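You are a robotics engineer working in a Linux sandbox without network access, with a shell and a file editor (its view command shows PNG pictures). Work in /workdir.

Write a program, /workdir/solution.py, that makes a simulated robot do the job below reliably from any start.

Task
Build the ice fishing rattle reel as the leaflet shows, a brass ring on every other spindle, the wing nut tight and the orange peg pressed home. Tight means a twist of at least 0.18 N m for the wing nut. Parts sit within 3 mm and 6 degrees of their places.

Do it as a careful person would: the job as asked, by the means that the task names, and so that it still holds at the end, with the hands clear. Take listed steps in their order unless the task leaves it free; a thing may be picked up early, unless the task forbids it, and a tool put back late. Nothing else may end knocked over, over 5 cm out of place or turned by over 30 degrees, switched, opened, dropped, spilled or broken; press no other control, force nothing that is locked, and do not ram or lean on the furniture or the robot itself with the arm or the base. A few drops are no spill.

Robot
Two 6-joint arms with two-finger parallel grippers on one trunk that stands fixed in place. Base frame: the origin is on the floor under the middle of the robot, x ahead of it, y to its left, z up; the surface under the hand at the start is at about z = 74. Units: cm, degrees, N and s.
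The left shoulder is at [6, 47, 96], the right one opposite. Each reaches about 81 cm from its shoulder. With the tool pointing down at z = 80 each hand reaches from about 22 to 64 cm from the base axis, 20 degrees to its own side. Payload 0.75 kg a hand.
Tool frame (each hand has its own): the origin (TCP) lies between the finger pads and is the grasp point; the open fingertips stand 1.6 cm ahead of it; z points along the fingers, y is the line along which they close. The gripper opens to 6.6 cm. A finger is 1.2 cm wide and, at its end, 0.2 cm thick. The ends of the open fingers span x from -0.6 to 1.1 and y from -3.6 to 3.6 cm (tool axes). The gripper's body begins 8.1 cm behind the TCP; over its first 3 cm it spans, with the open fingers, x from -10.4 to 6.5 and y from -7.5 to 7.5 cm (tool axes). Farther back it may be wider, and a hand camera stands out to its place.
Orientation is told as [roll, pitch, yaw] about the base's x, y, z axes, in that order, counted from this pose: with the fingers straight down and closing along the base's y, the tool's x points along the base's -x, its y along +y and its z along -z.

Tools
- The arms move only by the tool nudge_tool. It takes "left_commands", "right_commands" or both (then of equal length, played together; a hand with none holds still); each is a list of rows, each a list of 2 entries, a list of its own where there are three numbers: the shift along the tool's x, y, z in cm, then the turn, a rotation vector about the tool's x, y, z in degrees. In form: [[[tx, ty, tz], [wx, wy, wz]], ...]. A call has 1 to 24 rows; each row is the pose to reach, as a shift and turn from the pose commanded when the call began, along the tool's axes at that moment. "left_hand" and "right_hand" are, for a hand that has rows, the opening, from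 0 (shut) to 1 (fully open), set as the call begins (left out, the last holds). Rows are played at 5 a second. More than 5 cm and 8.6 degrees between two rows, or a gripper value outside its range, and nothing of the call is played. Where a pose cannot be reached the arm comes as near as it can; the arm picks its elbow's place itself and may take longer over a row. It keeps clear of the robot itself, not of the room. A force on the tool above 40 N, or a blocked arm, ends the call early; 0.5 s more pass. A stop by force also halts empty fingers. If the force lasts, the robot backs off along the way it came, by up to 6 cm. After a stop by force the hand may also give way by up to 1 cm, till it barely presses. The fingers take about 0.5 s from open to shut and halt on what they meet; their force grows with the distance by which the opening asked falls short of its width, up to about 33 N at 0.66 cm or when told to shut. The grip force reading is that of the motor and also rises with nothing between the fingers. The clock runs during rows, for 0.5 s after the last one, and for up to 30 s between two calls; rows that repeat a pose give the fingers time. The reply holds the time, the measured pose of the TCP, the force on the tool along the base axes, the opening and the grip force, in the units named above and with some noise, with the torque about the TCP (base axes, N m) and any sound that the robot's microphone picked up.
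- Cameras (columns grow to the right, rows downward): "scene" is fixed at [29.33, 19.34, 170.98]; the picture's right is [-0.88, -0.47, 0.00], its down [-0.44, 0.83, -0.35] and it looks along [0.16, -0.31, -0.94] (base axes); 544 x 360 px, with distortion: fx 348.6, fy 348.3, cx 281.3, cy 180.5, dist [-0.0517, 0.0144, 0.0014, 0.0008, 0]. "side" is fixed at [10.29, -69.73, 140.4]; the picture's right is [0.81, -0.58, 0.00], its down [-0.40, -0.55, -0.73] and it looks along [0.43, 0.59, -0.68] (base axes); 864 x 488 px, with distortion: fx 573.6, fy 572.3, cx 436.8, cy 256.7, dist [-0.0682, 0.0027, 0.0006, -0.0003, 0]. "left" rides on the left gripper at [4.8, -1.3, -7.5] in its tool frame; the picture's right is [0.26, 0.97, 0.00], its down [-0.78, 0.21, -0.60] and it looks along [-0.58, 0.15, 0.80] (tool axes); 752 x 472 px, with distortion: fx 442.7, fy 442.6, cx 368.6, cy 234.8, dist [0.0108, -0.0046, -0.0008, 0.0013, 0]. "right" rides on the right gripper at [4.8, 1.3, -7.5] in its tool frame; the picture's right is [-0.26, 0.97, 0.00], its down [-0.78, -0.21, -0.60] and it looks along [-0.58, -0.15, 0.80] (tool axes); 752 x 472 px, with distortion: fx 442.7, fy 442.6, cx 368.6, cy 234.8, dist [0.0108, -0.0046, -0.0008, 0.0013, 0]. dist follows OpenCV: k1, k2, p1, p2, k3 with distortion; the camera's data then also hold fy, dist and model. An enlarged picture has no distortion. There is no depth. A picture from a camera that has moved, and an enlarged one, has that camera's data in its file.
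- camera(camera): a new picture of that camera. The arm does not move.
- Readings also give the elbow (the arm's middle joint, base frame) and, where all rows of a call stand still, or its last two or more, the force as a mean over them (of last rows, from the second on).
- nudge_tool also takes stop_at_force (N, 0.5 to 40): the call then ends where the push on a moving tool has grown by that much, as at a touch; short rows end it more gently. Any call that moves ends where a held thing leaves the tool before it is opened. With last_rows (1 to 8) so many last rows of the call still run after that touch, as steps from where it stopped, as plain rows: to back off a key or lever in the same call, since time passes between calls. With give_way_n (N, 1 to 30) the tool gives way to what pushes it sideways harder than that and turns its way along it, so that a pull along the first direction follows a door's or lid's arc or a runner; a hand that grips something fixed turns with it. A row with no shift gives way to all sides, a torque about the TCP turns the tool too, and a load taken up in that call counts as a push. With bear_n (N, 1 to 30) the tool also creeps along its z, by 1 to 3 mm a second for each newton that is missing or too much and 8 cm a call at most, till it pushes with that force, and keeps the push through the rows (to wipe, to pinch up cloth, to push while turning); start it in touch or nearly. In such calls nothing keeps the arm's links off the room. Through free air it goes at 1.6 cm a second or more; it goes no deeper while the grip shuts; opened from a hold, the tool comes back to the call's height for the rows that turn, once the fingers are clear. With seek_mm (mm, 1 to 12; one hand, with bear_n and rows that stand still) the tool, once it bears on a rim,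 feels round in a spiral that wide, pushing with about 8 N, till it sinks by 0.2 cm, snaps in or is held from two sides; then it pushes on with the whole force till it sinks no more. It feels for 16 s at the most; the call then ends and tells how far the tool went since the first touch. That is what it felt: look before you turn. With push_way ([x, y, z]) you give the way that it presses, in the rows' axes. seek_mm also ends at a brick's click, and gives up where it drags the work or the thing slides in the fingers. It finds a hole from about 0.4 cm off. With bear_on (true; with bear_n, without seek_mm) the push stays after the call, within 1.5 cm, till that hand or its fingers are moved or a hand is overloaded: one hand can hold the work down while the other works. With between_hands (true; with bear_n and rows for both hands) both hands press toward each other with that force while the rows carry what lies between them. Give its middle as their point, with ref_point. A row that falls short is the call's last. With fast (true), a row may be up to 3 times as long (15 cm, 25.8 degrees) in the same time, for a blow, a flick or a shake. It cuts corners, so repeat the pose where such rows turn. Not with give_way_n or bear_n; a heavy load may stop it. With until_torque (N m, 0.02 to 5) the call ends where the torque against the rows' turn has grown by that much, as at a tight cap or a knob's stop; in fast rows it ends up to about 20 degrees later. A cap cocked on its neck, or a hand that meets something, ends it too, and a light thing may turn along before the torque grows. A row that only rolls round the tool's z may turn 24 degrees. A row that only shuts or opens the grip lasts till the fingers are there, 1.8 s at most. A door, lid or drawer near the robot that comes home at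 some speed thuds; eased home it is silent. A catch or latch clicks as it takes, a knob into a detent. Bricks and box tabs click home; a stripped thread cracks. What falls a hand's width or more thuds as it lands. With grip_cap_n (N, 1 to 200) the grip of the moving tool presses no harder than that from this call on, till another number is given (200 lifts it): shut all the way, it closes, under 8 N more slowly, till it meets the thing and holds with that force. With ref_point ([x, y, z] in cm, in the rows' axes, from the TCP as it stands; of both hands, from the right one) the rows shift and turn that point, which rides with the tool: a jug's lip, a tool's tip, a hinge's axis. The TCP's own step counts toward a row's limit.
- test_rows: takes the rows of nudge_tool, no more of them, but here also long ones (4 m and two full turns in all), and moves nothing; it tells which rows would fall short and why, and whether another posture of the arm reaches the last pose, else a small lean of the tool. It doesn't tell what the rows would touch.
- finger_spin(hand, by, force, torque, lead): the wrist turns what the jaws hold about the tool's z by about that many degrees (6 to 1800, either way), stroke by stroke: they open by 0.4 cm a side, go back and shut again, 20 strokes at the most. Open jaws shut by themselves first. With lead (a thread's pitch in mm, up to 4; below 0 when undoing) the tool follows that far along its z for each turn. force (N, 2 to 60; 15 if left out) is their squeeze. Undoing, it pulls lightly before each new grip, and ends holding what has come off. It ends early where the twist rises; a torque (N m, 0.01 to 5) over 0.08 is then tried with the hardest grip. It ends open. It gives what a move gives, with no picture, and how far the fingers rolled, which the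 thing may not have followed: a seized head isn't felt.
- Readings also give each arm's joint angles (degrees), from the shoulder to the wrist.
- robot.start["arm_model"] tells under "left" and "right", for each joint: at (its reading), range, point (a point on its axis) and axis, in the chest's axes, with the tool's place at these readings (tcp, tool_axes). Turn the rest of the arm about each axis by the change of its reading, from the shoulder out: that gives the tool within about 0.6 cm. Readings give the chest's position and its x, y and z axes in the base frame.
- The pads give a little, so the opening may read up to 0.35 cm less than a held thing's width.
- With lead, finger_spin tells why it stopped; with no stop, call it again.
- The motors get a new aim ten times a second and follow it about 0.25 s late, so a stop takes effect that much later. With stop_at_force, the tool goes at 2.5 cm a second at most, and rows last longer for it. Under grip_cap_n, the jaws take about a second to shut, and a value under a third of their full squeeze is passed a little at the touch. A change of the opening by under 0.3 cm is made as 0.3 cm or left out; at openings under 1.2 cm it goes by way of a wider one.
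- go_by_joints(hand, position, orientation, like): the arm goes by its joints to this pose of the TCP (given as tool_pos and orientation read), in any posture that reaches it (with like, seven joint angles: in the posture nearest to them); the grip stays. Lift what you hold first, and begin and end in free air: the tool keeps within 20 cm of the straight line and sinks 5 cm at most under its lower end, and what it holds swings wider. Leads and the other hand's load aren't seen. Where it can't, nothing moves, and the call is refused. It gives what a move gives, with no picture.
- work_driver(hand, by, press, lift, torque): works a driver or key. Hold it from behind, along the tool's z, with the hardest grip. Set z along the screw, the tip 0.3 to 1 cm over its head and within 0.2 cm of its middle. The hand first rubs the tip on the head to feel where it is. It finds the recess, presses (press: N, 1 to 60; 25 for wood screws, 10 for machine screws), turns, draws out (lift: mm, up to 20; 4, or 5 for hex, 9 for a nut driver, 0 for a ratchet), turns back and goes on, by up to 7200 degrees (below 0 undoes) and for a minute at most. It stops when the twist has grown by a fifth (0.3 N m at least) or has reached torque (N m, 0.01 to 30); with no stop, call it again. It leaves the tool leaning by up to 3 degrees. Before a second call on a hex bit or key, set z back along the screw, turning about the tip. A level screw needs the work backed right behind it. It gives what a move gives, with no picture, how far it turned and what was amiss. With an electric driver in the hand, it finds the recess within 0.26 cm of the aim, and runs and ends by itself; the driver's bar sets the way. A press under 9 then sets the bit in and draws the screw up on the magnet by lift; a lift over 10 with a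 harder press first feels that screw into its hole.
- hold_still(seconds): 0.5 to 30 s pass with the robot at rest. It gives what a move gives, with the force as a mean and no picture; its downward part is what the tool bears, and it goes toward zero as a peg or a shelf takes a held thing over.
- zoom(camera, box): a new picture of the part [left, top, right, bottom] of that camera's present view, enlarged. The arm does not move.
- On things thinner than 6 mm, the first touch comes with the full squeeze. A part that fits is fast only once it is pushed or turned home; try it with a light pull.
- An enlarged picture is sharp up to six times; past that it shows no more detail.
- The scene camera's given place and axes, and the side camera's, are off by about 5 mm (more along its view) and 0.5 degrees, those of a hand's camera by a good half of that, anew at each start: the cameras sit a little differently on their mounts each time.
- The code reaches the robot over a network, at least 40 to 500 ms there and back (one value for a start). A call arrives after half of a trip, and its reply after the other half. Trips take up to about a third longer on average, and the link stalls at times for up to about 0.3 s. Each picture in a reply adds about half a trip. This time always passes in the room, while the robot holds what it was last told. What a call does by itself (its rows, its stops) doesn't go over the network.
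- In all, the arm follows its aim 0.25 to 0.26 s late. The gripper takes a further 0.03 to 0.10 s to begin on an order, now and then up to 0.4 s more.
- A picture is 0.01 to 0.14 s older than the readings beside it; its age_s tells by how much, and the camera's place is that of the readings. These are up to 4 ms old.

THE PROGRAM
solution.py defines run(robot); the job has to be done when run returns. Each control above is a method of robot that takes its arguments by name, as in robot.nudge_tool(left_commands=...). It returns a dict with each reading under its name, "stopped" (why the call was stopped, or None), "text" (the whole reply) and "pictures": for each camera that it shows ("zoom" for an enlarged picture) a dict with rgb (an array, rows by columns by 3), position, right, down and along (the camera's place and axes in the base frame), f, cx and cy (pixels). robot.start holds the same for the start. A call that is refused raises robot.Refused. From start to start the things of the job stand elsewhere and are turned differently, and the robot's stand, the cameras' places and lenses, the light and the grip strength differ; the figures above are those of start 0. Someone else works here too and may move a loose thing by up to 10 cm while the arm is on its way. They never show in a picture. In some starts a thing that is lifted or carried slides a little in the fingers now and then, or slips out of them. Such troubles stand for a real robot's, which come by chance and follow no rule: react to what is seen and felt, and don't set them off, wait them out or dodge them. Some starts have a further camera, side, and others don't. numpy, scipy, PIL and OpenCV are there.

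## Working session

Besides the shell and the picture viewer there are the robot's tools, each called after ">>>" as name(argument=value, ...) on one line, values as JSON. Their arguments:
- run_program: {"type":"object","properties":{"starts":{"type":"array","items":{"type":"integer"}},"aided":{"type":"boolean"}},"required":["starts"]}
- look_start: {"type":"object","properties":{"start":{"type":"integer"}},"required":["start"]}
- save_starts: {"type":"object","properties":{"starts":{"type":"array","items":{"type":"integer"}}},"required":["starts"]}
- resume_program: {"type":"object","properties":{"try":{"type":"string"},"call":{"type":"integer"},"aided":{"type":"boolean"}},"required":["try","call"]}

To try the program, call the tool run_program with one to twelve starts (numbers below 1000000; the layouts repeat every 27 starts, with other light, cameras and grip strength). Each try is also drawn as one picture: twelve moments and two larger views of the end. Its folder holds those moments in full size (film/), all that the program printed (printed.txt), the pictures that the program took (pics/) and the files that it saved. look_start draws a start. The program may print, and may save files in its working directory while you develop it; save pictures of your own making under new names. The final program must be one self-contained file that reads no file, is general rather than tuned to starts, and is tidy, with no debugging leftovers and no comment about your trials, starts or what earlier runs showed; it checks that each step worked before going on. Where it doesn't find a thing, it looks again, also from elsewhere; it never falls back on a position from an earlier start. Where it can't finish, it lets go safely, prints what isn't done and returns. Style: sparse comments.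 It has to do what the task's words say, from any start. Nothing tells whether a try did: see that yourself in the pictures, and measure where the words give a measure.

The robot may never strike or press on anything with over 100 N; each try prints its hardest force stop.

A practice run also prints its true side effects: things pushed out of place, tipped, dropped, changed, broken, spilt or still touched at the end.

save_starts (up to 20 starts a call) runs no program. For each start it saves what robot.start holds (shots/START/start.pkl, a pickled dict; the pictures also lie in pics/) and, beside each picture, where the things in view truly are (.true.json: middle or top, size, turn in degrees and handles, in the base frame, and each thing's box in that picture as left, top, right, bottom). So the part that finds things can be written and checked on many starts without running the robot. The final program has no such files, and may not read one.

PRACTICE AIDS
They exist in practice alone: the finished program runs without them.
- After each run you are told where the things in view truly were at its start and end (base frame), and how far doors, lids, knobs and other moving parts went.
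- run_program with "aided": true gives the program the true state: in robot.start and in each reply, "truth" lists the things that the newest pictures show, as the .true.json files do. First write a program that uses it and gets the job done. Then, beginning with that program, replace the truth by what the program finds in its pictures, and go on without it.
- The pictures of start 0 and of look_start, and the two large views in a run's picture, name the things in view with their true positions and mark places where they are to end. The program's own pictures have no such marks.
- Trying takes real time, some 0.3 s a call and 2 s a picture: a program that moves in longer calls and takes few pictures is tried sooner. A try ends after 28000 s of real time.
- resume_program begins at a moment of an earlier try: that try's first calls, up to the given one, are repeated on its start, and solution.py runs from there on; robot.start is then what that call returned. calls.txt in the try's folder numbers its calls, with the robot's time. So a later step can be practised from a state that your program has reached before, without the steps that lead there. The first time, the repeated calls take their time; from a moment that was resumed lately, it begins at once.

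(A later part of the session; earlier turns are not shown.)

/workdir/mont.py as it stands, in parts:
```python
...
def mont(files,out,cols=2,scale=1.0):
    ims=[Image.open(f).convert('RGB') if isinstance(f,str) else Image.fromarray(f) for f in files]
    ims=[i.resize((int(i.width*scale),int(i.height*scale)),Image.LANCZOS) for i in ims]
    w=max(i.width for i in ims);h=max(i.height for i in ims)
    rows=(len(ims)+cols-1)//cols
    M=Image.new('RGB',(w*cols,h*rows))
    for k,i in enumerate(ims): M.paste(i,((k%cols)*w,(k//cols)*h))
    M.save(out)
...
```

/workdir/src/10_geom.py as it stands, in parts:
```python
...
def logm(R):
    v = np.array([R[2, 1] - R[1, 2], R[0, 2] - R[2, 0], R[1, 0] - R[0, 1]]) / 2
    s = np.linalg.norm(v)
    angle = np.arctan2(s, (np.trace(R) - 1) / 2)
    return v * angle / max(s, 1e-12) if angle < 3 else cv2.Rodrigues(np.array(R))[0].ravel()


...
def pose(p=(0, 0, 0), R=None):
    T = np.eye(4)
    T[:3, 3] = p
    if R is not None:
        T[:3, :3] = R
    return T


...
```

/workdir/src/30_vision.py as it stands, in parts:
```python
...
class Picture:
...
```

```bash
cd /workdir && cat src/30_vision.py lib.py mont.py src/kin0.py
```

```text
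# ---------------------------------------------------------------- pictures

class Picture:
    def __init__(self, data):
        self.rgb = np.ascontiguousarray(data['rgb'])
        self.size = np.array(self.rgb.shape[1::-1])
        self.f = np.array([data['f'], data.get('fy', data['f'])])
        self.centre = np.array([data['cx'], data['cy']])
        self.dist = data.get('dist')
        u, _, v = np.linalg.svd(np.array([data['right'], data['down'], data['along']]).T)
        self.T = pose(data['position'], u @ v)
        self.tone = cv2.GaussianBlur(20 * np.sqrt(self.rgb.astype('f4') + 8), (0, 0), .7)

    def pixel(self, P):
        """Pixels of points given in the camera's frame."""
        u = P[..., :2] / np.maximum(P[..., 2:], .1)
        if self.dist is not None:
            k, x, y = self.dist, u[..., 0], u[..., 1]
            r = np.minimum(x * x + y * y, 2)
            g = 1 + r * (k[0] + r * (k[1] + r * k[4]))
            u = np.stack([x * g + 2 * k[2] * x * y + k[3] * (r + 2 * x * x),
                          y * g + k[2] * (r + 2 * y * y) + 2 * k[3] * x * y], -1)
        return u * self.f + self.centre

    def shows(self, uv, margin=0):
        return ((uv >= margin) & (uv <= self.size - 1 - margin)).all(-1)

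    def outline(self, shape, T, cover):
        """The edge points of a shape at T that are in sight, and their directions."""
        eye = inv(T)[:3, 3]
        P, D = shape.edges(eye)
        C = apply(T, P)
        use = self.shows(self.pixel(C), 4) & (C[:, 2] > 1)
        use[use] = ~shape.hides(P[use], eye)
        use[use] = ~cover.hides(C[use], np.zeros(3))
        return P[use], D[use]

    def trace(self, T, P, D):
        uv = self.pixel(apply(T, P))
        along = unit(self.pixel(apply(T, P + .01 * D)) - uv)
        return uv, np.c_[-along[:, 1], along[:, 0]]

    def crossings(self, uv, across, reach):
        """Offset and strength of the picture's edges along each point's normal."""
        steps = np.arange(-reach - 2, reach + 3)
        line = uv[:, None] + across[:, None] * steps[:, None]
        along = np.c_[across[:, 1], -across[:, 0]][:, None]
        profile = sum(sample(self.tone, line + k * along) for k in (-3, -1.5, 0, 1.5, 3)) / 5
        slope = np.linalg.norm(profile[:, 2:] - profile[:, :-2], axis=2) / 3.5
        a, b, c = slope[:, :-2], slope[:, 1:-1], slope[:, 2:]
        peak = (b > a) & (b >= c)
        return steps[2:-2] + np.where(peak, .5 * (a - c) / np.minimum(a - 2 * b + c, -1e-6), 0), b * peak

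    def floor(self):
        """The edge strength that grain alone gives."""
        grain = self.tone[2::4, 2:] - self.tone[2::4, :-2]
        return .35 + .45 * np.percentile(np.linalg.norm(grain, axis=2), 35)

    def search(self, shape, guesses, cover, reach):
        """Slides the outline of each guess over the picture; gives the poses that lie best on its edges."""
        step = int(np.clip(self.f[0] / guesses[0][2, 3] / 22, 1, 5))
        small = cv2.GaussianBlur(cv2.resize(self.tone, None, fx=1 / step, fy=1 / step,
                                            interpolation=cv2.INTER_AREA), (0, 0), .8)
        gx, gy = cv2.Sobel(small, -1, 1, 0) / 8, cv2.Sobel(small, -1, 0, 1) / 8
        slopes = [np.linalg.norm(gx * np.cos(a) + gy * np.sin(a), axis=2) for a in np.arange(8) * np.pi / 8]
        slopes = [np.sqrt(np.minimum(s, 12)) for s in slopes]
        r = int(reach / step) + 1
        maps = [np.pad(slopes[k] - .6 * slopes[(k + 4) % 8], r + 2) for k in range(8)]
        found = []
        for T in guesses:
            P, D = self.outline(shape, T, cover)
            if len(P) < 12:
                continue
            uv, across = self.trace(T, P[::1 + len(P) // 300], D[::1 + len(P) // 300])
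            ways = np.round(np.arctan2(across[:, 1], across[:, 0]) / np.pi * 8).astype(int) % 8
            spots = np.round((uv + .5) / step + 1.5).astype(int)
            score = sum(maps[k][v:v + 2 * r + 1, u:u + 2 * r + 1] for (u, v), k in zip(spots, ways)) / len(uv)
            for _ in range(2):
                v, u = np.unravel_index(score.argmax(), score.shape)
                ray = apply(T, P.mean(0))
                goal = ray / ray[2] + np.r_[np.array([u - r, v - r]) * step / self.f, 0]
                found.append((score[v, u], pose(R=turn_onto(ray, goal)) @ T))
                score[max(v - 4, 0):v + 5, max(u - 4, 0):u + 5] = -9
        return [T for _, T in sorted(found, key=lambda f: -f[0])]

    def fit(self, shape, T, expected, spread, cover):
        """Draws the outline onto the picture's edges, starting at T, under a prior of covariance spread.

        Gives the pose, the information that the edges hold about it, and the share of the outline that was met.
        """
        prior, floor = np.linalg.inv(spread), self.floor()
        coarse = np.clip(self.f[0] / T[2, 3] * .09, 3, 12)
        for n, gate in enumerate(np.r_[np.geomspace(coarse, 1.1, 7), 1, 1]):
            if n in (0, 2, 5):
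                P, D = self.outline(shape, T, cover)
                if len(P) < 12:
                    return T, np.zeros((6, 6)), 0.
            uv, across = self.trace(T, P, D)
            C = apply(T, P)
            g = across * self.f / C[:, 2:]
            g = np.c_[g, -(g * C[:, :2]).sum(1) / C[:, 2]] @ T[:3, :3]
            J = np.c_[g, np.cross(P, g)]
            where, strength = self.crossings(uv, across, int(2 * gate + 2))
            worth = np.sqrt(np.clip(strength - floor, 0, 10) / 10)
            rows, x, pull = np.arange(len(P)), np.zeros(6), offset(T, expected)
            for _ in range(4):
                weights = worth * np.exp(-.5 * ((where - (J @ x)[:, None]) / gate) ** 2)
                best = weights.argmax(1)
                w = weights[rows, best] * .5 / gate ** 2
                info = J.T @ (J * w[:, None])
                x = np.linalg.solve(info + prior, J.T @ (w * where[rows, best]) + prior @ pull)
            T = bump(T, x)
        met = (np.abs(where - (J @ x)[:, None]) < 1.2) & (strength > 1.5 * floor)
        return T, info, met.any(1).mean()


def sample(image, uv):
    uv = uv.astype('f4')
    return cv2.remap(image, uv[..., 0], uv[..., 1], cv2.INTER_LINEAR, borderMode=cv2.BORDER_REPLICATE)


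import glob,os,pickle,sys
sys.path.insert(0,'/workdir')
for _f in sorted(glob.glob('/workdir/src/[0-9]*.py')): exec(compile(open(_f).read(),_f,'exec'))
from mont import mont
np.set_printoptions(precision=2,suppress=True,linewidth=200)
def draw(pic,shape,T,im=None,cover=None,col=(0,255,255)):
    im=pic.rgb.copy() if im is None else im
    P,D=pic.outline(shape,T,cover or Group())
    for u,v in np.round(pic.pixel(apply(T,P))).astype(int): im[v:v+2,u:u+2]=col
    return im
def rect(pic,T,xr,yr,z=0,S=40,grid=1,plane='xy',gamma=1):
    a,b=np.meshgrid(np.arange(xr[0],xr[1],1/S),np.arange(yr[1],yr[0],-1/S))
    P=np.stack([a,b,a*0+z] if plane=='xy' else [a,a*0+z,b] if plane=='xz' else [a*0+z,a,b],-1)
    im=sample(pic.rgb,pic.pixel(apply(T,P)));im=(255*(im/255.)**gamma).astype('u1')
    for x in np.arange(np.ceil(xr[0]/grid)*grid,xr[1],grid):
        for y in np.arange(np.ceil(yr[0]/grid)*grid,yr[1],grid):
            cv2.circle(im,(int(round((x-xr[0])*S)),int(round((yr[1]-y)*S))),3 if abs(x)+abs(y)<1e-6 else 1,(0,255,255) if abs(x*y)>1e-6 else (255,0,255),-1)
    return im
import sys
from PIL import Image
def mont(files,out,cols=2,scale=1.0):
    ims=[Image.open(f).convert('RGB') if isinstance(f,str) else Image.fromarray(f) for f in files]
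    ims=[i.resize((int(i.width*scale),int(i.height*scale)),Image.LANCZOS) for i in ims]
    w=max(i.width for i in ims);h=max(i.height for i in ims)
    rows=(len(ims)+cols-1)//cols
    M=Image.new('RGB',(w*cols,h*rows))
    for k,i in enumerate(ims): M.paste(i,((k%cols)*w,(k//cols)*h))
    M.save(out)
if __name__=='__main__':
    mont(sys.argv[4:],sys.argv[1],int(sys.argv[2]),float(sys.argv[3]))
import numpy as np, time, pickle
from scipy.spatial.transform import Rotation as Rot
R0=np.diag([-1.,1,-1])
UP=np.array([0,0,1.])
def rot(o): return Rot.from_euler('xyz',o,degrees=True).as_matrix()@R0
def euler(R): return Rot.from_matrix(R@R0).as_euler('xyz',degrees=True)
def expm(v): return Rot.from_rotvec(v).as_matrix()
def logm(R): return Rot.from_matrix(R).as_rotvec()
def tool(az,tilt): return rot([0,-tilt,az])
J6=[0,1,3,4,5,6]
class Kin:
    def __init__(s,m,chest):
        s.at=np.radians(m['at'])[J6]; s.pt=np.array(m['point'])[J6]+chest
        ax=np.array(m['axis'])[J6]; s.ax=ax/np.linalg.norm(ax,axis=1)[:,None]
        s.p=np.array(m['tcp'])+chest; s.R=Rot.from_matrix(np.array(m['tool_axes']).T).as_matrix()
        s.lim=np.radians(m['range'])[J6]
    def fk(s,q,jac=False):
        R=np.eye(3);t=np.zeros(3);A=[];P=[]
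        for i in range(6):
            A.append(R@s.ax[i]);P.append(R@s.pt[i]+t)
            Q=expm(s.ax[i]*(q[i]-s.at[i])); t=t+R@(s.pt[i]-Q@s.pt[i]); R=R@Q
        p=R@s.p+t
        if not jac: return p,R@s.R
        A=np.array(A);P=np.array(P)
        return p,R@s.R,np.vstack([np.cross(A,p-P).T,A.T])
    def ik(s,p,R,q):
        q=q.copy()
        for _ in range(30):
            p1,R1,J=s.fk(q,True)
            e=np.r_[p-p1,20*logm(R@R1.T)]; J=J*np.array([1,1,1,20,20,20])[:,None]
            if np.abs(e).max()<1e-4: break
            d=np.linalg.solve(J.T@J+.01*np.eye(6),J.T@e); q+=d*min(1,.4/np.abs(d).max())
        return q
class Arm:
    def __init__(s,robot,hand):
        s.robot=robot;s.hand=hand;st=robot.start
        s.kin=Kin(st['arm_model'][hand],np.array([0,0,96.])) if 'arm_model' in st else None
        s.read(st); s.cp,s.cR=s.p.copy(),s.R.copy(); s.log=[]
    def read(s,r):
        h=s.hand;s.r=r
        s.p=np.array(r[h+'_tool_pos']);s.R=rot(r[h+'_orientation']);s.q=np.radians(r[h+'_joint angles'])[J6];s.w=r[h+'_width'];s.F=np.array(r[h+'_wrist_force'])
    def play(s,poses,opening=None,tag='',**k):
        rows=[[(s.cR.T@(p-s.cp)).tolist(),np.degrees(logm(s.cR.T@R)).tolist()] for p,R in poses]
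        k[s.hand+'_commands']=rows
        if opening is not None: k[s.hand+'_hand']=opening
        r=s.robot.nudge_tool(**k); s.read(r); s.cp,s.cR=poses[-1][0].copy(),poses[-1][1].copy()
        if r['stopped']: print('stopped',r['stopped'])
        s.rec(tag); return r
    def rec(s,tag): s.log.append(dict(tag=tag,t=s.r['t'],cp=s.cp,cR=s.cR,p=s.p,R=s.R,q=s.q,F=s.F,T=s.r[s.hand+'_ft_torque'],w=s.w))
    def line(s,p,R,step=3.,turn=7.):
        p=np.array(p,float);v=logm(s.cR.T@R)
        n=int(max(1,np.ceil(np.linalg.norm(p-s.cp)/step),np.ceil(np.degrees(np.linalg.norm(v))/turn)))
        return [(s.cp+(p-s.cp)*i/n,s.cR@expm(v*i/n)) for i in range(1,n+1)]
    def move(s,p,R=None,step=3.,tag='',**k):
        L=s.line(p,s.cR if R is None else R,step)
        for i in range(0,len(L),24): r=s.play(L[i:i+24],tag=tag,**k)
        return r
    def hold(s,t,tag=''):
        s.read(s.robot.hold_still(seconds=t)); s.rec(tag)
def cam_in_tool(hand):
    s=1 if hand=='right' else -1
    Rc=np.array([[-.26*s,.97,0],[-.78,-.21*s,-.6],[-.58,-.15*s,.8]]).T
    return np.array([4.8,1.3*s,-7.5]),Rot.from_matrix(Rc).as_matrix()
def view_pose(hand,P,tilt,dist,px=(376,130),az=None):
    sh=np.array([6,-47 if hand=='right' else 47,96.]);P=np.array(P,float)
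    if az is None: az=np.degrees(np.arctan2(P[1]-sh[1],P[0]-sh[0]))
    R=tool(az,tilt);c,Rc=cam_in_tool(hand)
    d=np.array([(px[0]-368.6)/442.7,(px[1]-234.8)/442.7,1]);d/=np.linalg.norm(d)
    return P-R@(c+Rc@d*dist),R
def proj(pic,P):
    d=np.array(P)-pic['position']
    return np.array([d@pic['right'],d@pic['down']])/(d@pic['along'])*pic['f']+[pic['cx'],pic['cy']]
class Arm2(Arm):
    def __init__(s,robot,hand):
        super().__init__(robot,hand)
        d=np.radians([.3,.9,.8,.35,.4,.4]); s.lead=np.array([-d,d])
    def qm(s): return s.kin.ik(s.p,s.R,s.q)
    def jump(s,p,R):
        s.read(s.robot.go_by_joints(hand=s.hand,position=list(map(float,p)),orientation=euler(R).tolist()));s.cp,s.cR=np.array(p,float),R
    def glide(s,p,R,step=2.5,tag='glide',dwell=2):
        q0=q=s.qm();p=np.array(p,float);v=logm(s.R.T@R)
        n=int(max(1,np.ceil(np.linalg.norm(p-s.p)/step),np.ceil(np.degrees(np.linalg.norm(v))/6)))
        Q=[];mid=s.lead.mean(0)
        for i in range(1,n+1):
            q1=s.kin.ik(s.p+(p-s.p)*i/n,s.R@expm(v*i/n),q);d=q1-q;q=q1
            go=np.abs(d)*n>np.radians([.03,.03,.04,.15,.15,.2])
            Q.append(q+np.where(go,np.where(d>0,s.lead[1],s.lead[0]),mid))
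        last=Q[-1];L=[s.kin.fk(x) for x in Q+[last]*dwell+[q+mid]]
        for i in range(0,len(L),24): s.play(L[i:i+24],tag=tag)
        e=s.qm();s.log[-1].update(goal=p,gR=R,q0=q0,qg=q,qe=e,last=last,lead=s.lead.copy(),n=n)
        for j in np.flatnonzero(go):
            k=int(d[j]>0);err=q[j]-e[j]
            s.lead[k,j]+=np.clip(.6*err,-.005,.005)
```

View /workdir/start0/pics/000_scene.png

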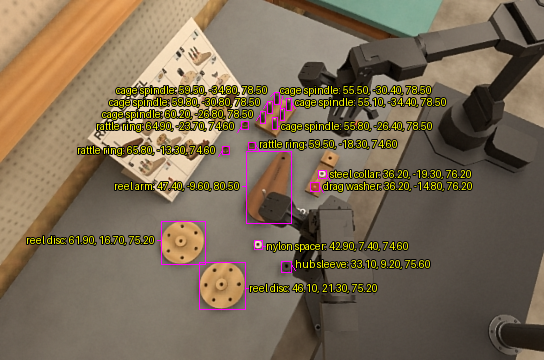

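View /workdir/start0/pics/000_side.png

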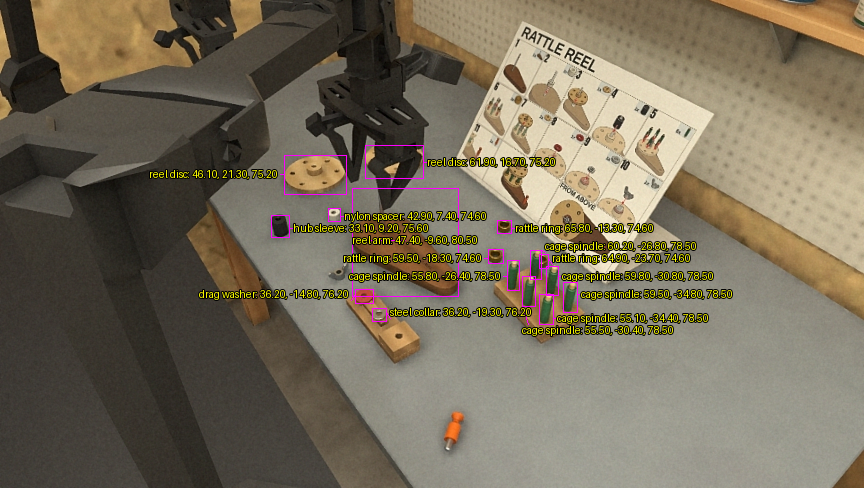

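```bash
cd /workdir && cat exp.py s1.py t2.py m5.py; ls runs runs/007_start0 v | head -100; python -c "
import json;print(json.dumps(json.load(open('shots/0/pics/'+sorted(__import__('os').listdir('shots/0/pics'))[0])))[:600])"; ls shots/0/pics
```

```text
def run(robot):
    import os
    print(os.path.exists('/workdir/NOTES.md'))
    for h,s in(('left',1),('right',-1)):
        robot.go_by_joints(hand=h,position=[27,56*s,102],orientation=[0,0,20*s])
    C=robot.start['pictures']['scene'];H,W=C['rgb'].shape[:2]
    g=np.array([[x,y,74.5] for x in np.arange(18,75,2.) for y in np.arange(-44,53,2.)])
    uv=np.array([proj(C,p) for p in g]);uv=uv[(uv>0).all(1)&(uv<[W,H]).all(1)]
    z=min(6,8.5*np.linalg.norm(C['position']-[45,0,74])/C['f']);w,h=W/z,H/z
    lo,hi=uv.min(0),uv.max(0);out=[]
    for v in np.linspace(lo[1],hi[1]-h,int(np.ceil((hi[1]-lo[1])/h*1.03))):
        row=uv[(uv[:,1]>=v)&(uv[:,1]<=v+h),0];a,b=row.min(),row.max()
        for u in np.linspace(a,b-w,int(np.ceil((b-a)/w*1.03))):
            u=np.clip(u,0,W-w);v=np.clip(v,0,H-h)
            out.append(robot.zoom(camera='scene',box=[int(u),int(v),int(u+w),int(v+h)])['pictures']['zoom'])
    out.append(robot.camera(camera='scene')['pictures']['scene'])
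    pickle.dump(out,open('survey.pkl','wb'))
import sys,pickle,glob;sys.path.insert(0,'src')
from vis0 import *
from mont import mont
xs,ys=np.meshgrid(np.arange(78,16,-.1),np.arange(58,-46,-.1),indexing='ij')
ims=[]
for n in range(27,39):
    ps=[Pic(d) for d in pickle.load(open(f'runs/009_start{n}/survey.pkl','rb'))]
    out=np.zeros(xs.shape+(3,),'u1')
    for p in ps[::-1]:
        uv=p.px(apply(inv(p.T),np.stack([xs,ys,xs*0+74.6],-1)));ok=(uv>0).all(-1)&(uv<[p.w-1,p.h-1]).all(-1)
        out[ok]=p.at(p.rgb,uv)[ok]
    ims.append(out)
print(ps[0].rgb.shape,ps[0].f)
mont([ims[i] for i in (1,4,5,8,9,11)],'v/a.png',2,.85)
import pickle,json,glob,numpy as np,cv2
from PIL import Image
def truth(n):
    names={}
    for f in glob.glob(f'shots/{n}/pics/*.true.json'):
        for t in json.load(open(f))['things']:
            names[(t['name'],tuple(t['centre']))]=t
    return list(names.values())
if __name__=='__main__':
  ims=[]
  allnames=set()
  for n in range(27):
    s=pickle.load(open(f'shots/{n}/start.pkl','rb'))
    T=truth(n)
    S=4
    # top view rectified from scene cam
    xs,ys=np.meshgrid(np.arange(90,15,-1/S),np.arange(55,-55,-1/S),indexing='ij')
    p=s['pictures']['scene']
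    P=np.stack([xs,ys,np.full_like(xs,74.5)],-1)-p['position']
    R=np.array([p['right'],p['down'],p['along']])
    c=P@R.T;x=c[...,0]/c[...,2];y=c[...,1]/c[...,2];r2=x*x+y*y;k=p['dist'];d=1+k[0]*r2+k[1]*r2*r2
    im=cv2.remap(p['rgb'],(x*d*p['f']+p['cx']).astype('f4'),(y*d*p['fy']+p['cy']).astype('f4'),cv2.INTER_CUBIC)
    for sy in (47,-47): cv2.circle(im,(int((55-sy)*S),int((90-6)*S)),60*S,(255,0,0),1)
    cv2.putText(im,str(n),(5,20),0,.7,(255,255,0),2)
    ims.append(im)
    out=[]
    for t in sorted(T,key=lambda t:t['name']):
        allnames.add((t['name'],tuple(t['size']),t['tilt']))
        c=np.array(t['centre'][:2])
        if t['name']=='reel arm':
            a=np.radians(t['yaw']);c=c-5.85*np.array([np.cos(a),np.sin(a)])
        dl=np.hypot(*(c-[6,47]));dr=np.hypot(*(c-[6,-47]))
        if t['name']=='reel arm': out.insert(0,f"axle {c.round(1)} yaw {t['yaw']} L{dl:.0f} R{dr:.0f} |")
        elif t['name'] in('cage spindle','steel collar'): pass
        else: out.append(f"{t['name'].split()[1][:4]} {'L' if dl<dr else 'R'}{min(dl,dr):.0f}")
    sp=[np.hypot(t['centre'][0]-6,t['centre'][1]+47) for t in T if t['name']=='cage spindle']
    print(n,' '.join(out),'spind',np.round([min(sp),max(sp)]),len(T))
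  print(allnames)
  for k in range(2):
    l=ims[k*16:k*16+16]; l+= [ims[0]*0]*(16-len(l))
    Image.fromarray(np.vstack([np.hstack(l[i*4:i*4+4]) for i in range(4 if k==0 else 3)])).save(f'v/top{k}.png')
from lib import *
ps=[Picture(d) for d in pickle.load(open('runs/009_start36/survey.pkl','rb'))]
def best(P): return max(ps[:-1],key=lambda p:-np.abs(p.pixel(apply(inv(p.T),P))/p.size-.5).max())
ims=[]
a=-71*DEG;W=upright(*(np.array([50.9,9.7,74])-5.85*heading(a)),a);p=best(apply(W,[6,0,2]));ims.append(rect(p,inv(p.T)@W,(-7,19),(-7,7),2,30))
W=upright(53.45,-13.2,74,-80*DEG);p=best(W[:3,3]);ims.append(rect(p,inv(p.T)@W,(-13,13),(-7,7),2.2,30))
W=upright(32.3,-12.5,74,-89*DEG);p=best(apply(W,[4,0,2]));ims.append(rect(p,inv(p.T)@W,(-7,19),(-7,7),2,30))
o=pickle.load(open('runs/007_start0/shots.pkl','rb'))
s=o[13];p=Picture(s['pic']);X=inv(pose(s['p'],s['R']))@p.T;X=bump(X,np.r_[.13,.14,.05,np.array([.33,.19,.16])*DEG])
f=[rect(p,inv(X),(-3,3),(-4,3),y,60,.5,'xz',.5) for y in (3.305,-3.305)];ims.append(np.hstack(f))
mont(ims,'v/a.png',2)
runs:
003_start0
004_start0
005_start0
006_start0
007_start0
008_start0
009_start27
009_start28
009_start29
009_start30
009_start31
009_start32
009_start33
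009_start34
009_start35
009_start36
009_start37
009_start38

runs/007_start0:
calls.txt
film
film.png
pics
printed.txt
shots.pkl
solution.py

v:
a.png
b.png
calib.pkl
scenes0.png
scenes1.png
scenes2.png
top0.png
top1.png
{"position": [23.3, 5.25, 112.19], "right": [-0.2528, 0.9674, 0.0167], "down": [0.7807, 0.1938, 0.5941], "along": [0.5715, 0.1632, -0.8043], "f": 442.7, "cx": 368.6, "cy": 234.8, "fy": 442.6, "dist": [0.0108, -0.0046, -0.0008, 0.0013, 0], "model": "radial", "age_s": 0.087}
000_left.json
000_left.png
000_left.true.json
000_right.json
000_right.png
000_right.true.json
000_scene.json
000_scene.png
000_scene.true.json
000_side.json
000_side.png
000_side.true.json
```

```bash
cd /workdir && cat > m6.py <<'E'
from lib import *
from scipy.spatial.transform import Rotation as Rot
def rot(o): return Rot.from_euler('xyz',o,degrees=True).as_matrix()@np.diag([-1.,1,-1])
ims=[]
for n in range(27):
    s=pickle.load(open(f'shots/{n}/start.pkl','rb'))
    for h in('left','right'):
        p=Picture(s['pictures'][h]);X=inv(pose(s[h+'_tool_pos'],rot(s[h+'_orientation'])))@p.T
        if n<5: print(n,h,X[:3,3],logm(X[:3,:3])/DEG,p.size,p.f,p.centre,s[h+'_width'])
        if n in(1,2,5): ims.append((255*(p.rgb/255.)**.6).astype('u1'))
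mont(ims,'v/a.png',2)
E
python m6.py
```

```text
0 left [ 4.81 -1.35 -7.33] [-31.14 -23.94  72.32] [752 472] [442.7 442.6] [368.6 234.8] 6.61
0 right [ 4.84  1.37 -7.45] [-25.66 -33.38 100.73] [752 472] [442.7 442.6] [368.6 234.8] 6.61
1 left [ 4.77 -1.28 -7.33] [-31.16 -23.98  72.28] [752 472] [442.7 442.6] [368.6 234.8] 6.6
1 right [ 4.9   1.23 -7.45] [-25.71 -33.3  100.63] [752 472] [442.7 442.6] [368.6 234.8] 6.6
2 left [ 4.77 -1.29 -7.31] [-31.18 -24.04  72.46] [752 472] [442.7 442.6] [368.6 234.8] 6.59
2 right [ 4.93  1.25 -7.39] [-25.69 -33.47 100.73] [752 472] [442.7 442.6] [368.6 234.8] 6.59
3 left [ 4.74 -1.22 -7.29] [-31.07 -23.99  72.5 ] [752 472] [442.7 442.6] [368.6 234.8] 6.59
3 right [ 4.86  1.22 -7.43] [-25.56 -33.46 100.86] [752 472] [442.7 442.6] [368.6 234.8] 6.59
4 left [ 4.8  -1.25 -7.34] [-31.24 -23.94  72.45] [752 472] [442.7 442.6] [368.6 234.8] 6.61
4 right [ 4.81  1.2  -7.42] [-25.82 -33.31 100.78] [752 472] [442.7 442.6] [368.6 234.8] 6.61
```

View /workdir/v/a.png

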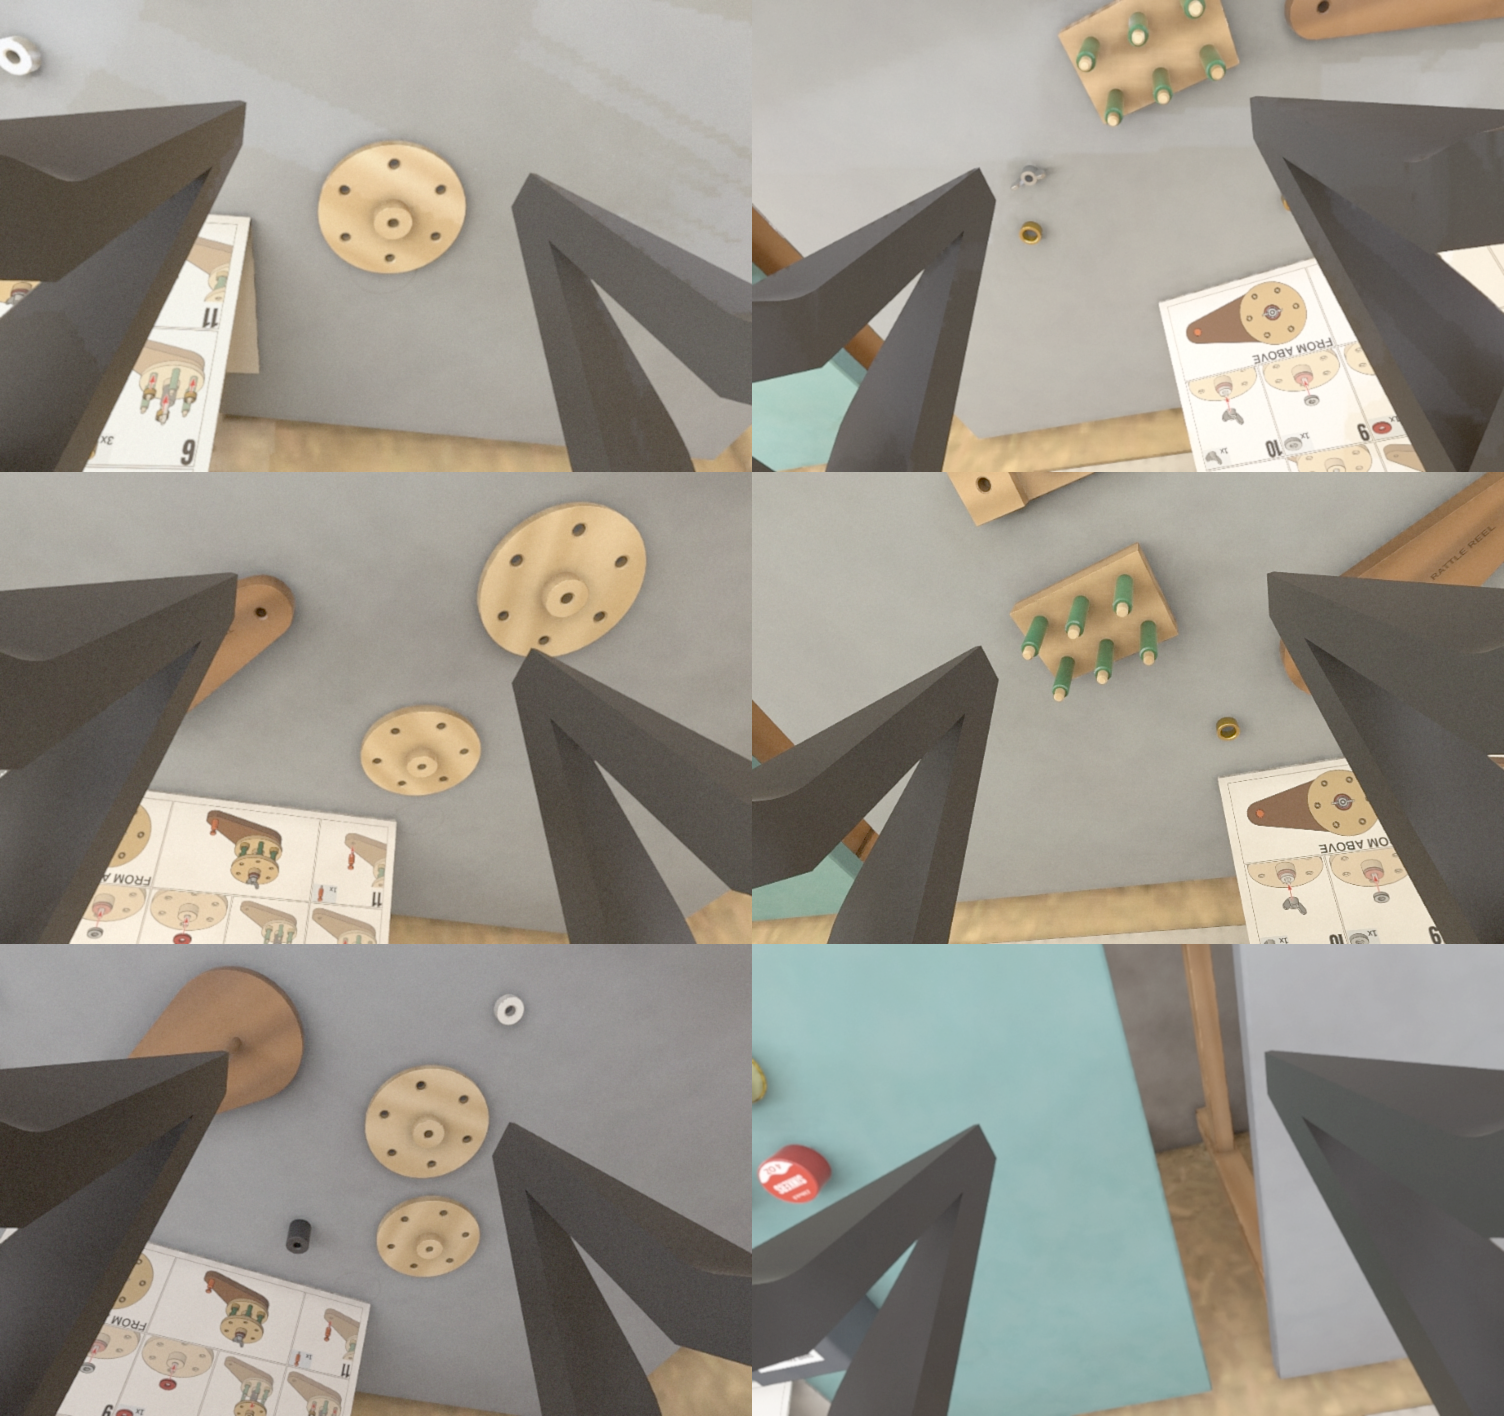

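```bash
cd /workdir && cat > exp.py <<'E'
def run(robot):
    out=[]
    for h,s in(('left',1),('right',-1)):
        robot.go_by_joints(hand=h,position=[36,30*s,96],orientation=[0,0,0])
    for o in (1,.6,.3,0):
        z=[[[0,0,0],[0,0,0]]]*4
        robot.nudge_tool(left_commands=z,right_commands=z,left_hand=o,right_hand=o)
        for h in('left','right'):
            r=robot.camera(camera=h)
            out.append(dict(hand=h,o=o,pic=r['pictures'][h],r={k:v for k,v in r.items() if k!='pictures'}))
    print(out[-1]['r'].keys())
    pickle.dump(out,open('fingers.pkl','wb'))
E
cat src/kin0.py exp.py > solution.py
```

```text
(no output)
```

>>> run_program(starts=[0,27,28,29,30,31])

```text
start 0: the program ran to its end; ended at 11 s after 14 calls; force stops 0; side effects: none; picture: runs/010_start0/film.png
truly, at the start (base frame, cm): reel arm middle [47.4, -9.6, 80.5], turned -82.0 degrees; nylon spacer middle [42.9, 7.4, 74.6], turned 10.0 degrees; reel disc middle [46.1, 21.3, 75.2], turned -91.0 degrees; reel disc middle [61.9, 16.7, 75.2], turned 3.0 degrees; hub sleeve middle [33.1, 9.2, 75.6], turned -179.0 degrees; cage spindle middle [55.8, -26.4, 78.5], turned -95.0 degrees; cage spindle middle [60.2, -26.8, 78.5], turned -95.0 degrees; cage spindle middle [55.5, -30.4, 78.5], turned -95.0 degrees; cage spindle middle [59.8, -30.8, 78.5], turned -95.0 degrees; cage spindle middle [55.1, -34.4, 78.5], turned -95.0 degrees; cage spindle middle [59.5, -34.8, 78.5], turned -95.0 degrees; rattle ring middle [59.5, -18.3, 74.6], turned 106.0 degrees; rattle ring middle [65.8, -13.3, 74.6], turned -169.0 degrees; rattle ring middle [64.9, -23.7, 74.6], turned 8.0 degrees; drag washer middle [36.2, -14.8, 76.2], turned -91.0 degrees; steel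 collar middle [36.2, -19.3, 76.2], turned -91.0 degrees
truly, at the end (base frame, cm): reel arm middle [47.4, -9.6, 80.5], turned -82.0 degrees; nylon spacer middle [42.9, 7.4, 74.6], turned 10.0 degrees; reel disc middle [46.1, 21.3, 75.2], turned -91.0 degrees; reel disc middle [61.9, 16.7, 75.2], turned 3.0 degrees; hub sleeve middle [33.1, 9.2, 75.6], turned -179.0 degrees; cage spindle middle [55.8, -26.4, 78.5], turned -95.0 degrees; cage spindle middle [60.2, -26.8, 78.5], turned -95.0 degrees; cage spindle middle [55.5, -30.4, 78.5], turned -95.0 degrees; cage spindle middle [59.8, -30.8, 78.5], turned -95.0 degrees; cage spindle middle [55.1, -34.4, 78.5], turned -95.0 degrees; cage spindle middle [59.5, -34.8, 78.5], turned -95.0 degrees; rattle ring middle [59.5, -18.3, 74.6], turned 106.0 degrees; rattle ring middle [65.8, -13.3, 74.6], turned -169.0 degrees; rattle ring middle [64.9, -23.7, 74.6], turned 8.0 degrees; drag washer middle [36.2, -14.8, 76.2], turned -91.0 degrees; steel collar middle [36.2, -19.3, 76.2], turned -91.0 degrees
dict_keys(['stopped', 'text', 'taken'])

start 27: the program ran to its end; ended at 12 s after 14 calls; force stops 0; side effects: none; picture: runs/010_start27/film.png
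truly, at the start (base frame, cm): reel arm middle [47.4, -9.6, 80.5], turned -82.0 degrees; nylon spacer middle [42.9, 7.4, 74.6], turned 10.0 degrees; reel disc middle [46.1, 21.3, 75.2], turned -91.0 degrees; reel disc middle [61.9, 16.7, 75.2], turned 3.0 degrees; hub sleeve middle [33.1, 9.2, 75.6], turned -179.0 degrees; cage spindle middle [55.8, -26.4, 78.5], turned -95.0 degrees; cage spindle middle [60.2, -26.8, 78.5], turned -95.0 degrees; cage spindle middle [55.4, -30.4, 78.5], turned -95.0 degrees; cage spindle middle [59.8, -30.8, 78.5], turned -95.0 degrees; cage spindle middle [55.1, -34.4, 78.5], turned -95.0 degrees; cage spindle middle [59.5, -34.8, 78.5], turned -95.0 degrees; rattle ring middle [59.5, -18.3, 74.6], turned 106.0 degrees; rattle ring middle [65.8, -13.3, 74.6], turned -169.0 degrees; rattle ring middle [64.9, -23.7, 74.6], turned 8.0 degrees; drag washer middle [36.2, -14.8, 76.2], turned -91.0 degrees; steel collar middle [36.2, -19.3, 76.2], turned -91.0 degrees
truly, at the end (base frame, cm): reel arm middle [47.4, -9.6, 80.5], turned -82.0 degrees; nylon spacer middle [42.9, 7.4, 74.6], turned 10.0 degrees; reel disc middle [46.1, 21.3, 75.2], turned -91.0 degrees; reel disc middle [61.9, 16.7, 75.2], turned 3.0 degrees; hub sleeve middle [33.1, 9.2, 75.6], turned -179.0 degrees; cage spindle middle [55.8, -26.4, 78.5], turned -95.0 degrees; cage spindle middle [60.2, -26.8, 78.5], turned -95.0 degrees; cage spindle middle [55.4, -30.4, 78.5], turned -95.0 degrees; cage spindle middle [59.8, -30.8, 78.5], turned -95.0 degrees; cage spindle middle [55.1, -34.4, 78.5], turned -95.0 degrees; cage spindle middle [59.5, -34.8, 78.5], turned -95.0 degrees; rattle ring middle [59.5, -18.3, 74.6], turned 106.0 degrees; rattle ring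 middle [65.8, -13.3, 74.6], turned -169.0 degrees; rattle ring middle [64.9, -23.7, 74.6], turned 8.0 degrees; drag washer middle [36.2, -14.8, 76.2], turned -91.0 degrees; steel collar middle [36.2, -19.3, 76.2], turned -91.0 degrees
dict_keys(['stopped', 'text', 'taken'])

start 28: the program ran to its end; ended at 15 s after 14 calls; force stops 0; side effects: none; picture: runs/010_start28/film.png
truly, at the start (base frame, cm): reel arm middle [37.4, 7.7, 80.5], turned -89.0 degrees; nylon spacer middle [51.0, 4.9, 74.6], turned -113.0 degrees; reel disc middle [31.4, 37.6, 75.2], turned -91.0 degrees; reel disc middle [58.1, 31.9, 75.2], turned -109.0 degrees; hub sleeve middle [25.1, 25.3, 75.6], turned -19.0 degrees; cage spindle middle [33.7, -10.5, 78.5], turned -83.0 degrees; cage spindle middle [38.1, -10.0, 78.5], turned -83.0 degrees; cage spindle middle [34.2, -14.5, 78.5], turned -83.0 degrees; cage spindle middle [38.6, -13.9, 78.5], turned -83.0 degrees; cage spindle middle [34.7, -18.5, 78.5], turned -83.0 degrees; cage spindle middle [39.1, -17.9, 78.5], turned -83.0 degrees; rattle ring middle [50.8, -31.6, 74.6], turned -158.0 degrees; rattle ring middle [24.4, 13.5, 74.6], turned -116.0 degrees; rattle ring middle [54.8, -4.5, 74.6], turned 34.0 degrees; drag washer middle [26.3, -10.7, 76.2], turned -91.0 degrees; steel collar middle [26.3, -15.2, 76.2], turned -91.0 degrees
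truly, at the end (base frame, cm): reel arm middle [37.4, 7.7, 80.5], turned -89.0 degrees; nylon spacer middle [51.0, 4.9, 74.6], turned -113.0 degrees; reel disc middle [31.4, 37.6, 75.2], turned -91.0 degrees; reel disc middle [58.1, 31.9, 75.2], turned -109.0 degrees; hub sleeve middle [25.1, 25.3, 75.6], turned -19.0 degrees; cage spindle middle [33.7, -10.5, 78.5], turned -83.0 degrees; cage spindle middle [38.1, -10.0, 78.5], turned -83.0 degrees; cage spindle middle [34.2, -14.5, 78.5], turned -83.0 degrees; cage spindle middle [38.6, -13.9, 78.5], turned -83.0 degrees; cage spindle middle [34.7, -18.5, 78.5], turned -83.0 degrees; cage spindle middle [39.1, -17.9, 78.5], turned -83.0 degrees; rattle ring middle [50.8, -31.6, 74.6], turned -158.0 degrees; rattle ring middle [24.4, 13.5, 74.6], turned -116.0 degrees; rattle ring middle [54.8, -4.5, 74.6], turned 34.0 degrees; drag washer middle [26.3, -10.7, 76.2], turned -91.0 degrees; steel collar middle [26.3, -15.2, 76.2], turned -91.0 degrees
dict_keys(['stopped', 'text', 'taken'])

start 29: the program ran to its end; ended at 10 s after 14 calls; force stops 0; side effects: none; picture: runs/010_start29/film.png
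truly, at the start (base frame, cm): reel arm middle [51.6, 0.0, 80.5], turned 133.0 degrees; nylon spacer middle [27.4, -4.0, 74.6], turned 52.0 degrees; reel disc middle [38.5, 28.0, 75.2], turned -166.0 degrees; reel disc middle [58.1, 23.8, 75.2], turned 53.0 degrees; hub sleeve middle [26.2, 5.7, 75.6], turned -154.0 degrees; cage spindle middle [45.5, -21.8, 78.5], turned -77.0 degrees; cage spindle middle [49.7, -20.8, 78.5], turned -77.0 degrees; cage spindle middle [46.4, -25.7, 78.5], turned -77.0 degrees; cage spindle middle [50.7, -24.7, 78.5], turned -77.0 degrees; cage spindle middle [47.3, -29.6, 78.5], turned -77.0 degrees; cage spindle middle [51.6, -28.6, 78.5], turned -77.0 degrees; rattle ring middle [26.5, -21.9, 74.6], turned -177.0 degrees; rattle ring middle [63.9, -15.3, 74.6], turned 134.0 degrees; rattle ring middle [32.6, 2.8, 74.6], turned 68.0 degrees; drag washer middle [35.0, -19.7, 76.2], turned -83.0 degrees; steel collar middle [35.6, -24.2, 76.2], turned -83.0 degrees
truly, at the end (base frame, cm): reel arm middle [51.6, 0.0, 80.5], turned 133.0 degrees; nylon spacer middle [27.4, -4.0, 74.6], turned 52.0 degrees; reel disc middle [38.5, 28.0, 75.2], turned -166.0 degrees; reel disc middle [58.1, 23.8, 75.2], turned 53.0 degrees; hub sleeve middle [26.2, 5.7, 75.6], turned -154.0 degrees; cage spindle middle [45.5, -21.8, 78.5], turned -77.0 degrees; cage spindle middle [49.7, -20.8, 78.5], turned -77.0 degrees; cage spindle middle [46.4, -25.7, 78.5], turned -77.0 degrees; cage spindle middle [50.7, -24.7, 78.5], turned -77.0 degrees; cage spindle middle [47.3, -29.6, 78.5], turned -77.0 degrees; cage spindle middle [51.6, -28.6, 78.5], turned -77.0 degrees; rattle ring middle [26.5, -21.9, 74.6], turned -177.0 degrees; rattle ring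 middle [63.9, -15.3, 74.6], turned 134.0 degrees; rattle ring middle [32.6, 2.8, 74.6], turned 68.0 degrees; drag washer middle [35.0, -19.7, 76.2], turned -83.0 degrees; steel collar middle [35.6, -24.2, 76.2], turned -83.0 degrees
dict_keys(['stopped', 'text', 'taken'])

start 30: the program ran to its end; ended at 14 s after 14 calls; force stops 0; side effects: none; picture: runs/010_start30/film.png
truly, at the start (base frame, cm): reel arm middle [34.4, 7.4, 80.5], turned -88.0 degrees; nylon spacer middle [55.2, 4.8, 74.6], turned -142.0 degrees; reel disc middle [27.7, 38.8, 75.2], turned 9.0 degrees; reel disc middle [47.7, 36.6, 75.2], turned -122.0 degrees; hub sleeve middle [25.6, 26.4, 75.6], turned 149.0 degrees; cage spindle middle [48.2, -9.4, 78.5], turned -97.0 degrees; cage spindle middle [52.6, -9.9, 78.5], turned -97.0 degrees; cage spindle middle [47.7, -13.4, 78.5], turned -97.0 degrees; cage spindle middle [52.1, -13.9, 78.5], turned -97.0 degrees; cage spindle middle [47.3, -17.4, 78.5], turned -97.0 degrees; cage spindle middle [51.7, -17.9, 78.5], turned -97.0 degrees; rattle ring middle [41.1, -9.2, 74.6], turned -51.0 degrees; rattle ring middle [31.7, -34.2, 74.6], turned 173.0 degrees; rattle ring middle [46.0, 9.4, 74.6], turned -170.0 degrees; drag washer middle [25.9, -12.8, 76.2], turned -100.0 degrees; steel collar middle [25.1, -17.3, 76.2], turned -100.0 degrees
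truly, at the end (base frame, cm): reel arm middle [34.4, 7.4, 80.5], turned -88.0 degrees; nylon spacer middle [55.2, 4.8, 74.6], turned -142.0 degrees; reel disc middle [27.7, 38.8, 75.2], turned 9.0 degrees; reel disc middle [47.7, 36.6, 75.2], turned -122.0 degrees; hub sleeve middle [25.6, 26.4, 75.6], turned 149.0 degrees; cage spindle middle [48.2, -9.4, 78.5], turned -97.0 degrees; cage spindle middle [52.6, -9.9, 78.5], turned -97.0 degrees; cage spindle middle [47.7, -13.4, 78.5], turned -97.0 degrees; cage spindle middle [52.1, -13.9, 78.5], turned -97.0 degrees; cage spindle middle [47.3, -17.4, 78.5], turned -97.0 degrees; cage spindle middle [51.7, -17.9, 78.5], turned -97.0 degrees; rattle ring middle [41.1, -9.2, 74.6], turned -51.0 degrees; rattle ring middle [31.7, -34.2, 74.6], turned 173.0 degrees; rattle ring middle [46.0, 9.4, 74.6], turned -170.0 degrees; drag washer middle [25.9, -12.8, 76.2], turned -100.0 degrees; steel collar middle [25.1, -17.3, 76.2], turned -100.0 degrees
dict_keys(['stopped', 'text', 'taken'])

start 31: the program ran to its end; ended at 18 s after 14 calls; force stops 0; side effects: none; picture: runs/010_start31/film.png
truly, at the start (base frame, cm): reel arm middle [53.5, 14.4, 80.5], turned -123.0 degrees; nylon spacer middle [28.4, 12.2, 74.6], turned 10.0 degrees; reel disc middle [38.7, 37.8, 75.2], turned -109.0 degrees; reel disc middle [54.6, 38.6, 75.2], turned -173.0 degrees; hub sleeve middle [39.5, 17.6, 75.6], turned 170.0 degrees; cage spindle middle [50.7, -7.6, 78.5], turned -90.0 degrees; cage spindle middle [55.1, -7.7, 78.5], turned -90.0 degrees; cage spindle middle [50.6, -11.6, 78.5], turned -90.0 degrees; cage spindle middle [55.0, -11.7, 78.5], turned -90.0 degrees; cage spindle middle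 [50.6, -15.6, 78.5], turned -90.0 degrees; cage spindle middle [55.0, -15.7, 78.5], turned -90.0 degrees; rattle ring middle [31.9, 3.0, 74.6], turned -41.0 degrees; rattle ring middle [37.5, 1.0, 74.6], turned -112.0 degrees; rattle ring middle [37.9, -11.0, 74.6], turned 40.0 degrees; drag washer middle [29.7, -5.0, 76.2], turned -109.0 degrees; steel collar middle [28.3, -9.2, 76.2], turned -109.0 degrees
truly, at the end (base frame, cm): reel arm middle [53.5, 14.4, 80.5], turned -123.0 degrees; nylon spacer middle [28.4, 12.2, 74.6], turned 10.0 degrees; reel disc middle [38.7, 37.8, 75.2], turned -109.0 degrees; reel disc middle [54.6, 38.6, 75.2], turned -173.0 degrees; hub sleeve middle [39.5, 17.6, 75.6], turned 170.0 degrees; cage spindle middle [50.7, -7.6, 78.5], turned -90.0 degrees; cage spindle middle [55.1, -7.7, 78.5], turned -90.0 degrees; cage spindle middle [50.6, -11.6, 78.5], turned -90.0 degrees; cage spindle middle [55.0, -11.7, 78.5], turned -90.0 degrees; cage spindle middle [50.6, -15.6, 78.5], turned -90.0 degrees; cage spindle middle [55.0, -15.7, 78.5], turned -90.0 degrees; rattle ring middle [31.9, 3.0, 74.6], turned -41.0 degrees; rattle ring middle [37.5, 1.0, 74.6], turned -112.0 degrees; rattle ring middle [37.9, -11.0, 74.6], turned 40.0 degrees; drag washer middle [29.7, -5.0, 76.2], turned -109.0 degrees; steel collar middle [28.3, -9.2, 76.2], turned -109.0 degrees
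dict_keys(['stopped', 'text', 'taken'])
```

```bash
cd /workdir && cat > m6.py <<'E'
from lib import *
o=pickle.load(open('runs/010_start27/fingers.pkl','rb'))
print(o[0]['r'])
mont([(255*(s['pic']['rgb']/255.)**.6).astype('u1') for s in o[2:]],'v/a.png',2)
E
python m6.py; head -c 1500 runs/010_start27/calls.txt
```

```text
{'stopped': None, 'text': 'taken', 'taken': ''}
1 2.0 s go_by_joints
2 3.3 s go_by_joints
3 4.8 s nudge_tool
4 5.0 s camera
5 5.3 s camera
6 7.1 s nudge_tool
7 7.3 s camera
8 7.6 s camera
9 9.4 s nudge_tool
10 9.6 s camera
11 9.9 s camera
12 11.7 s nudge_tool
13 11.9 s camera
14 12.2 s camera
```

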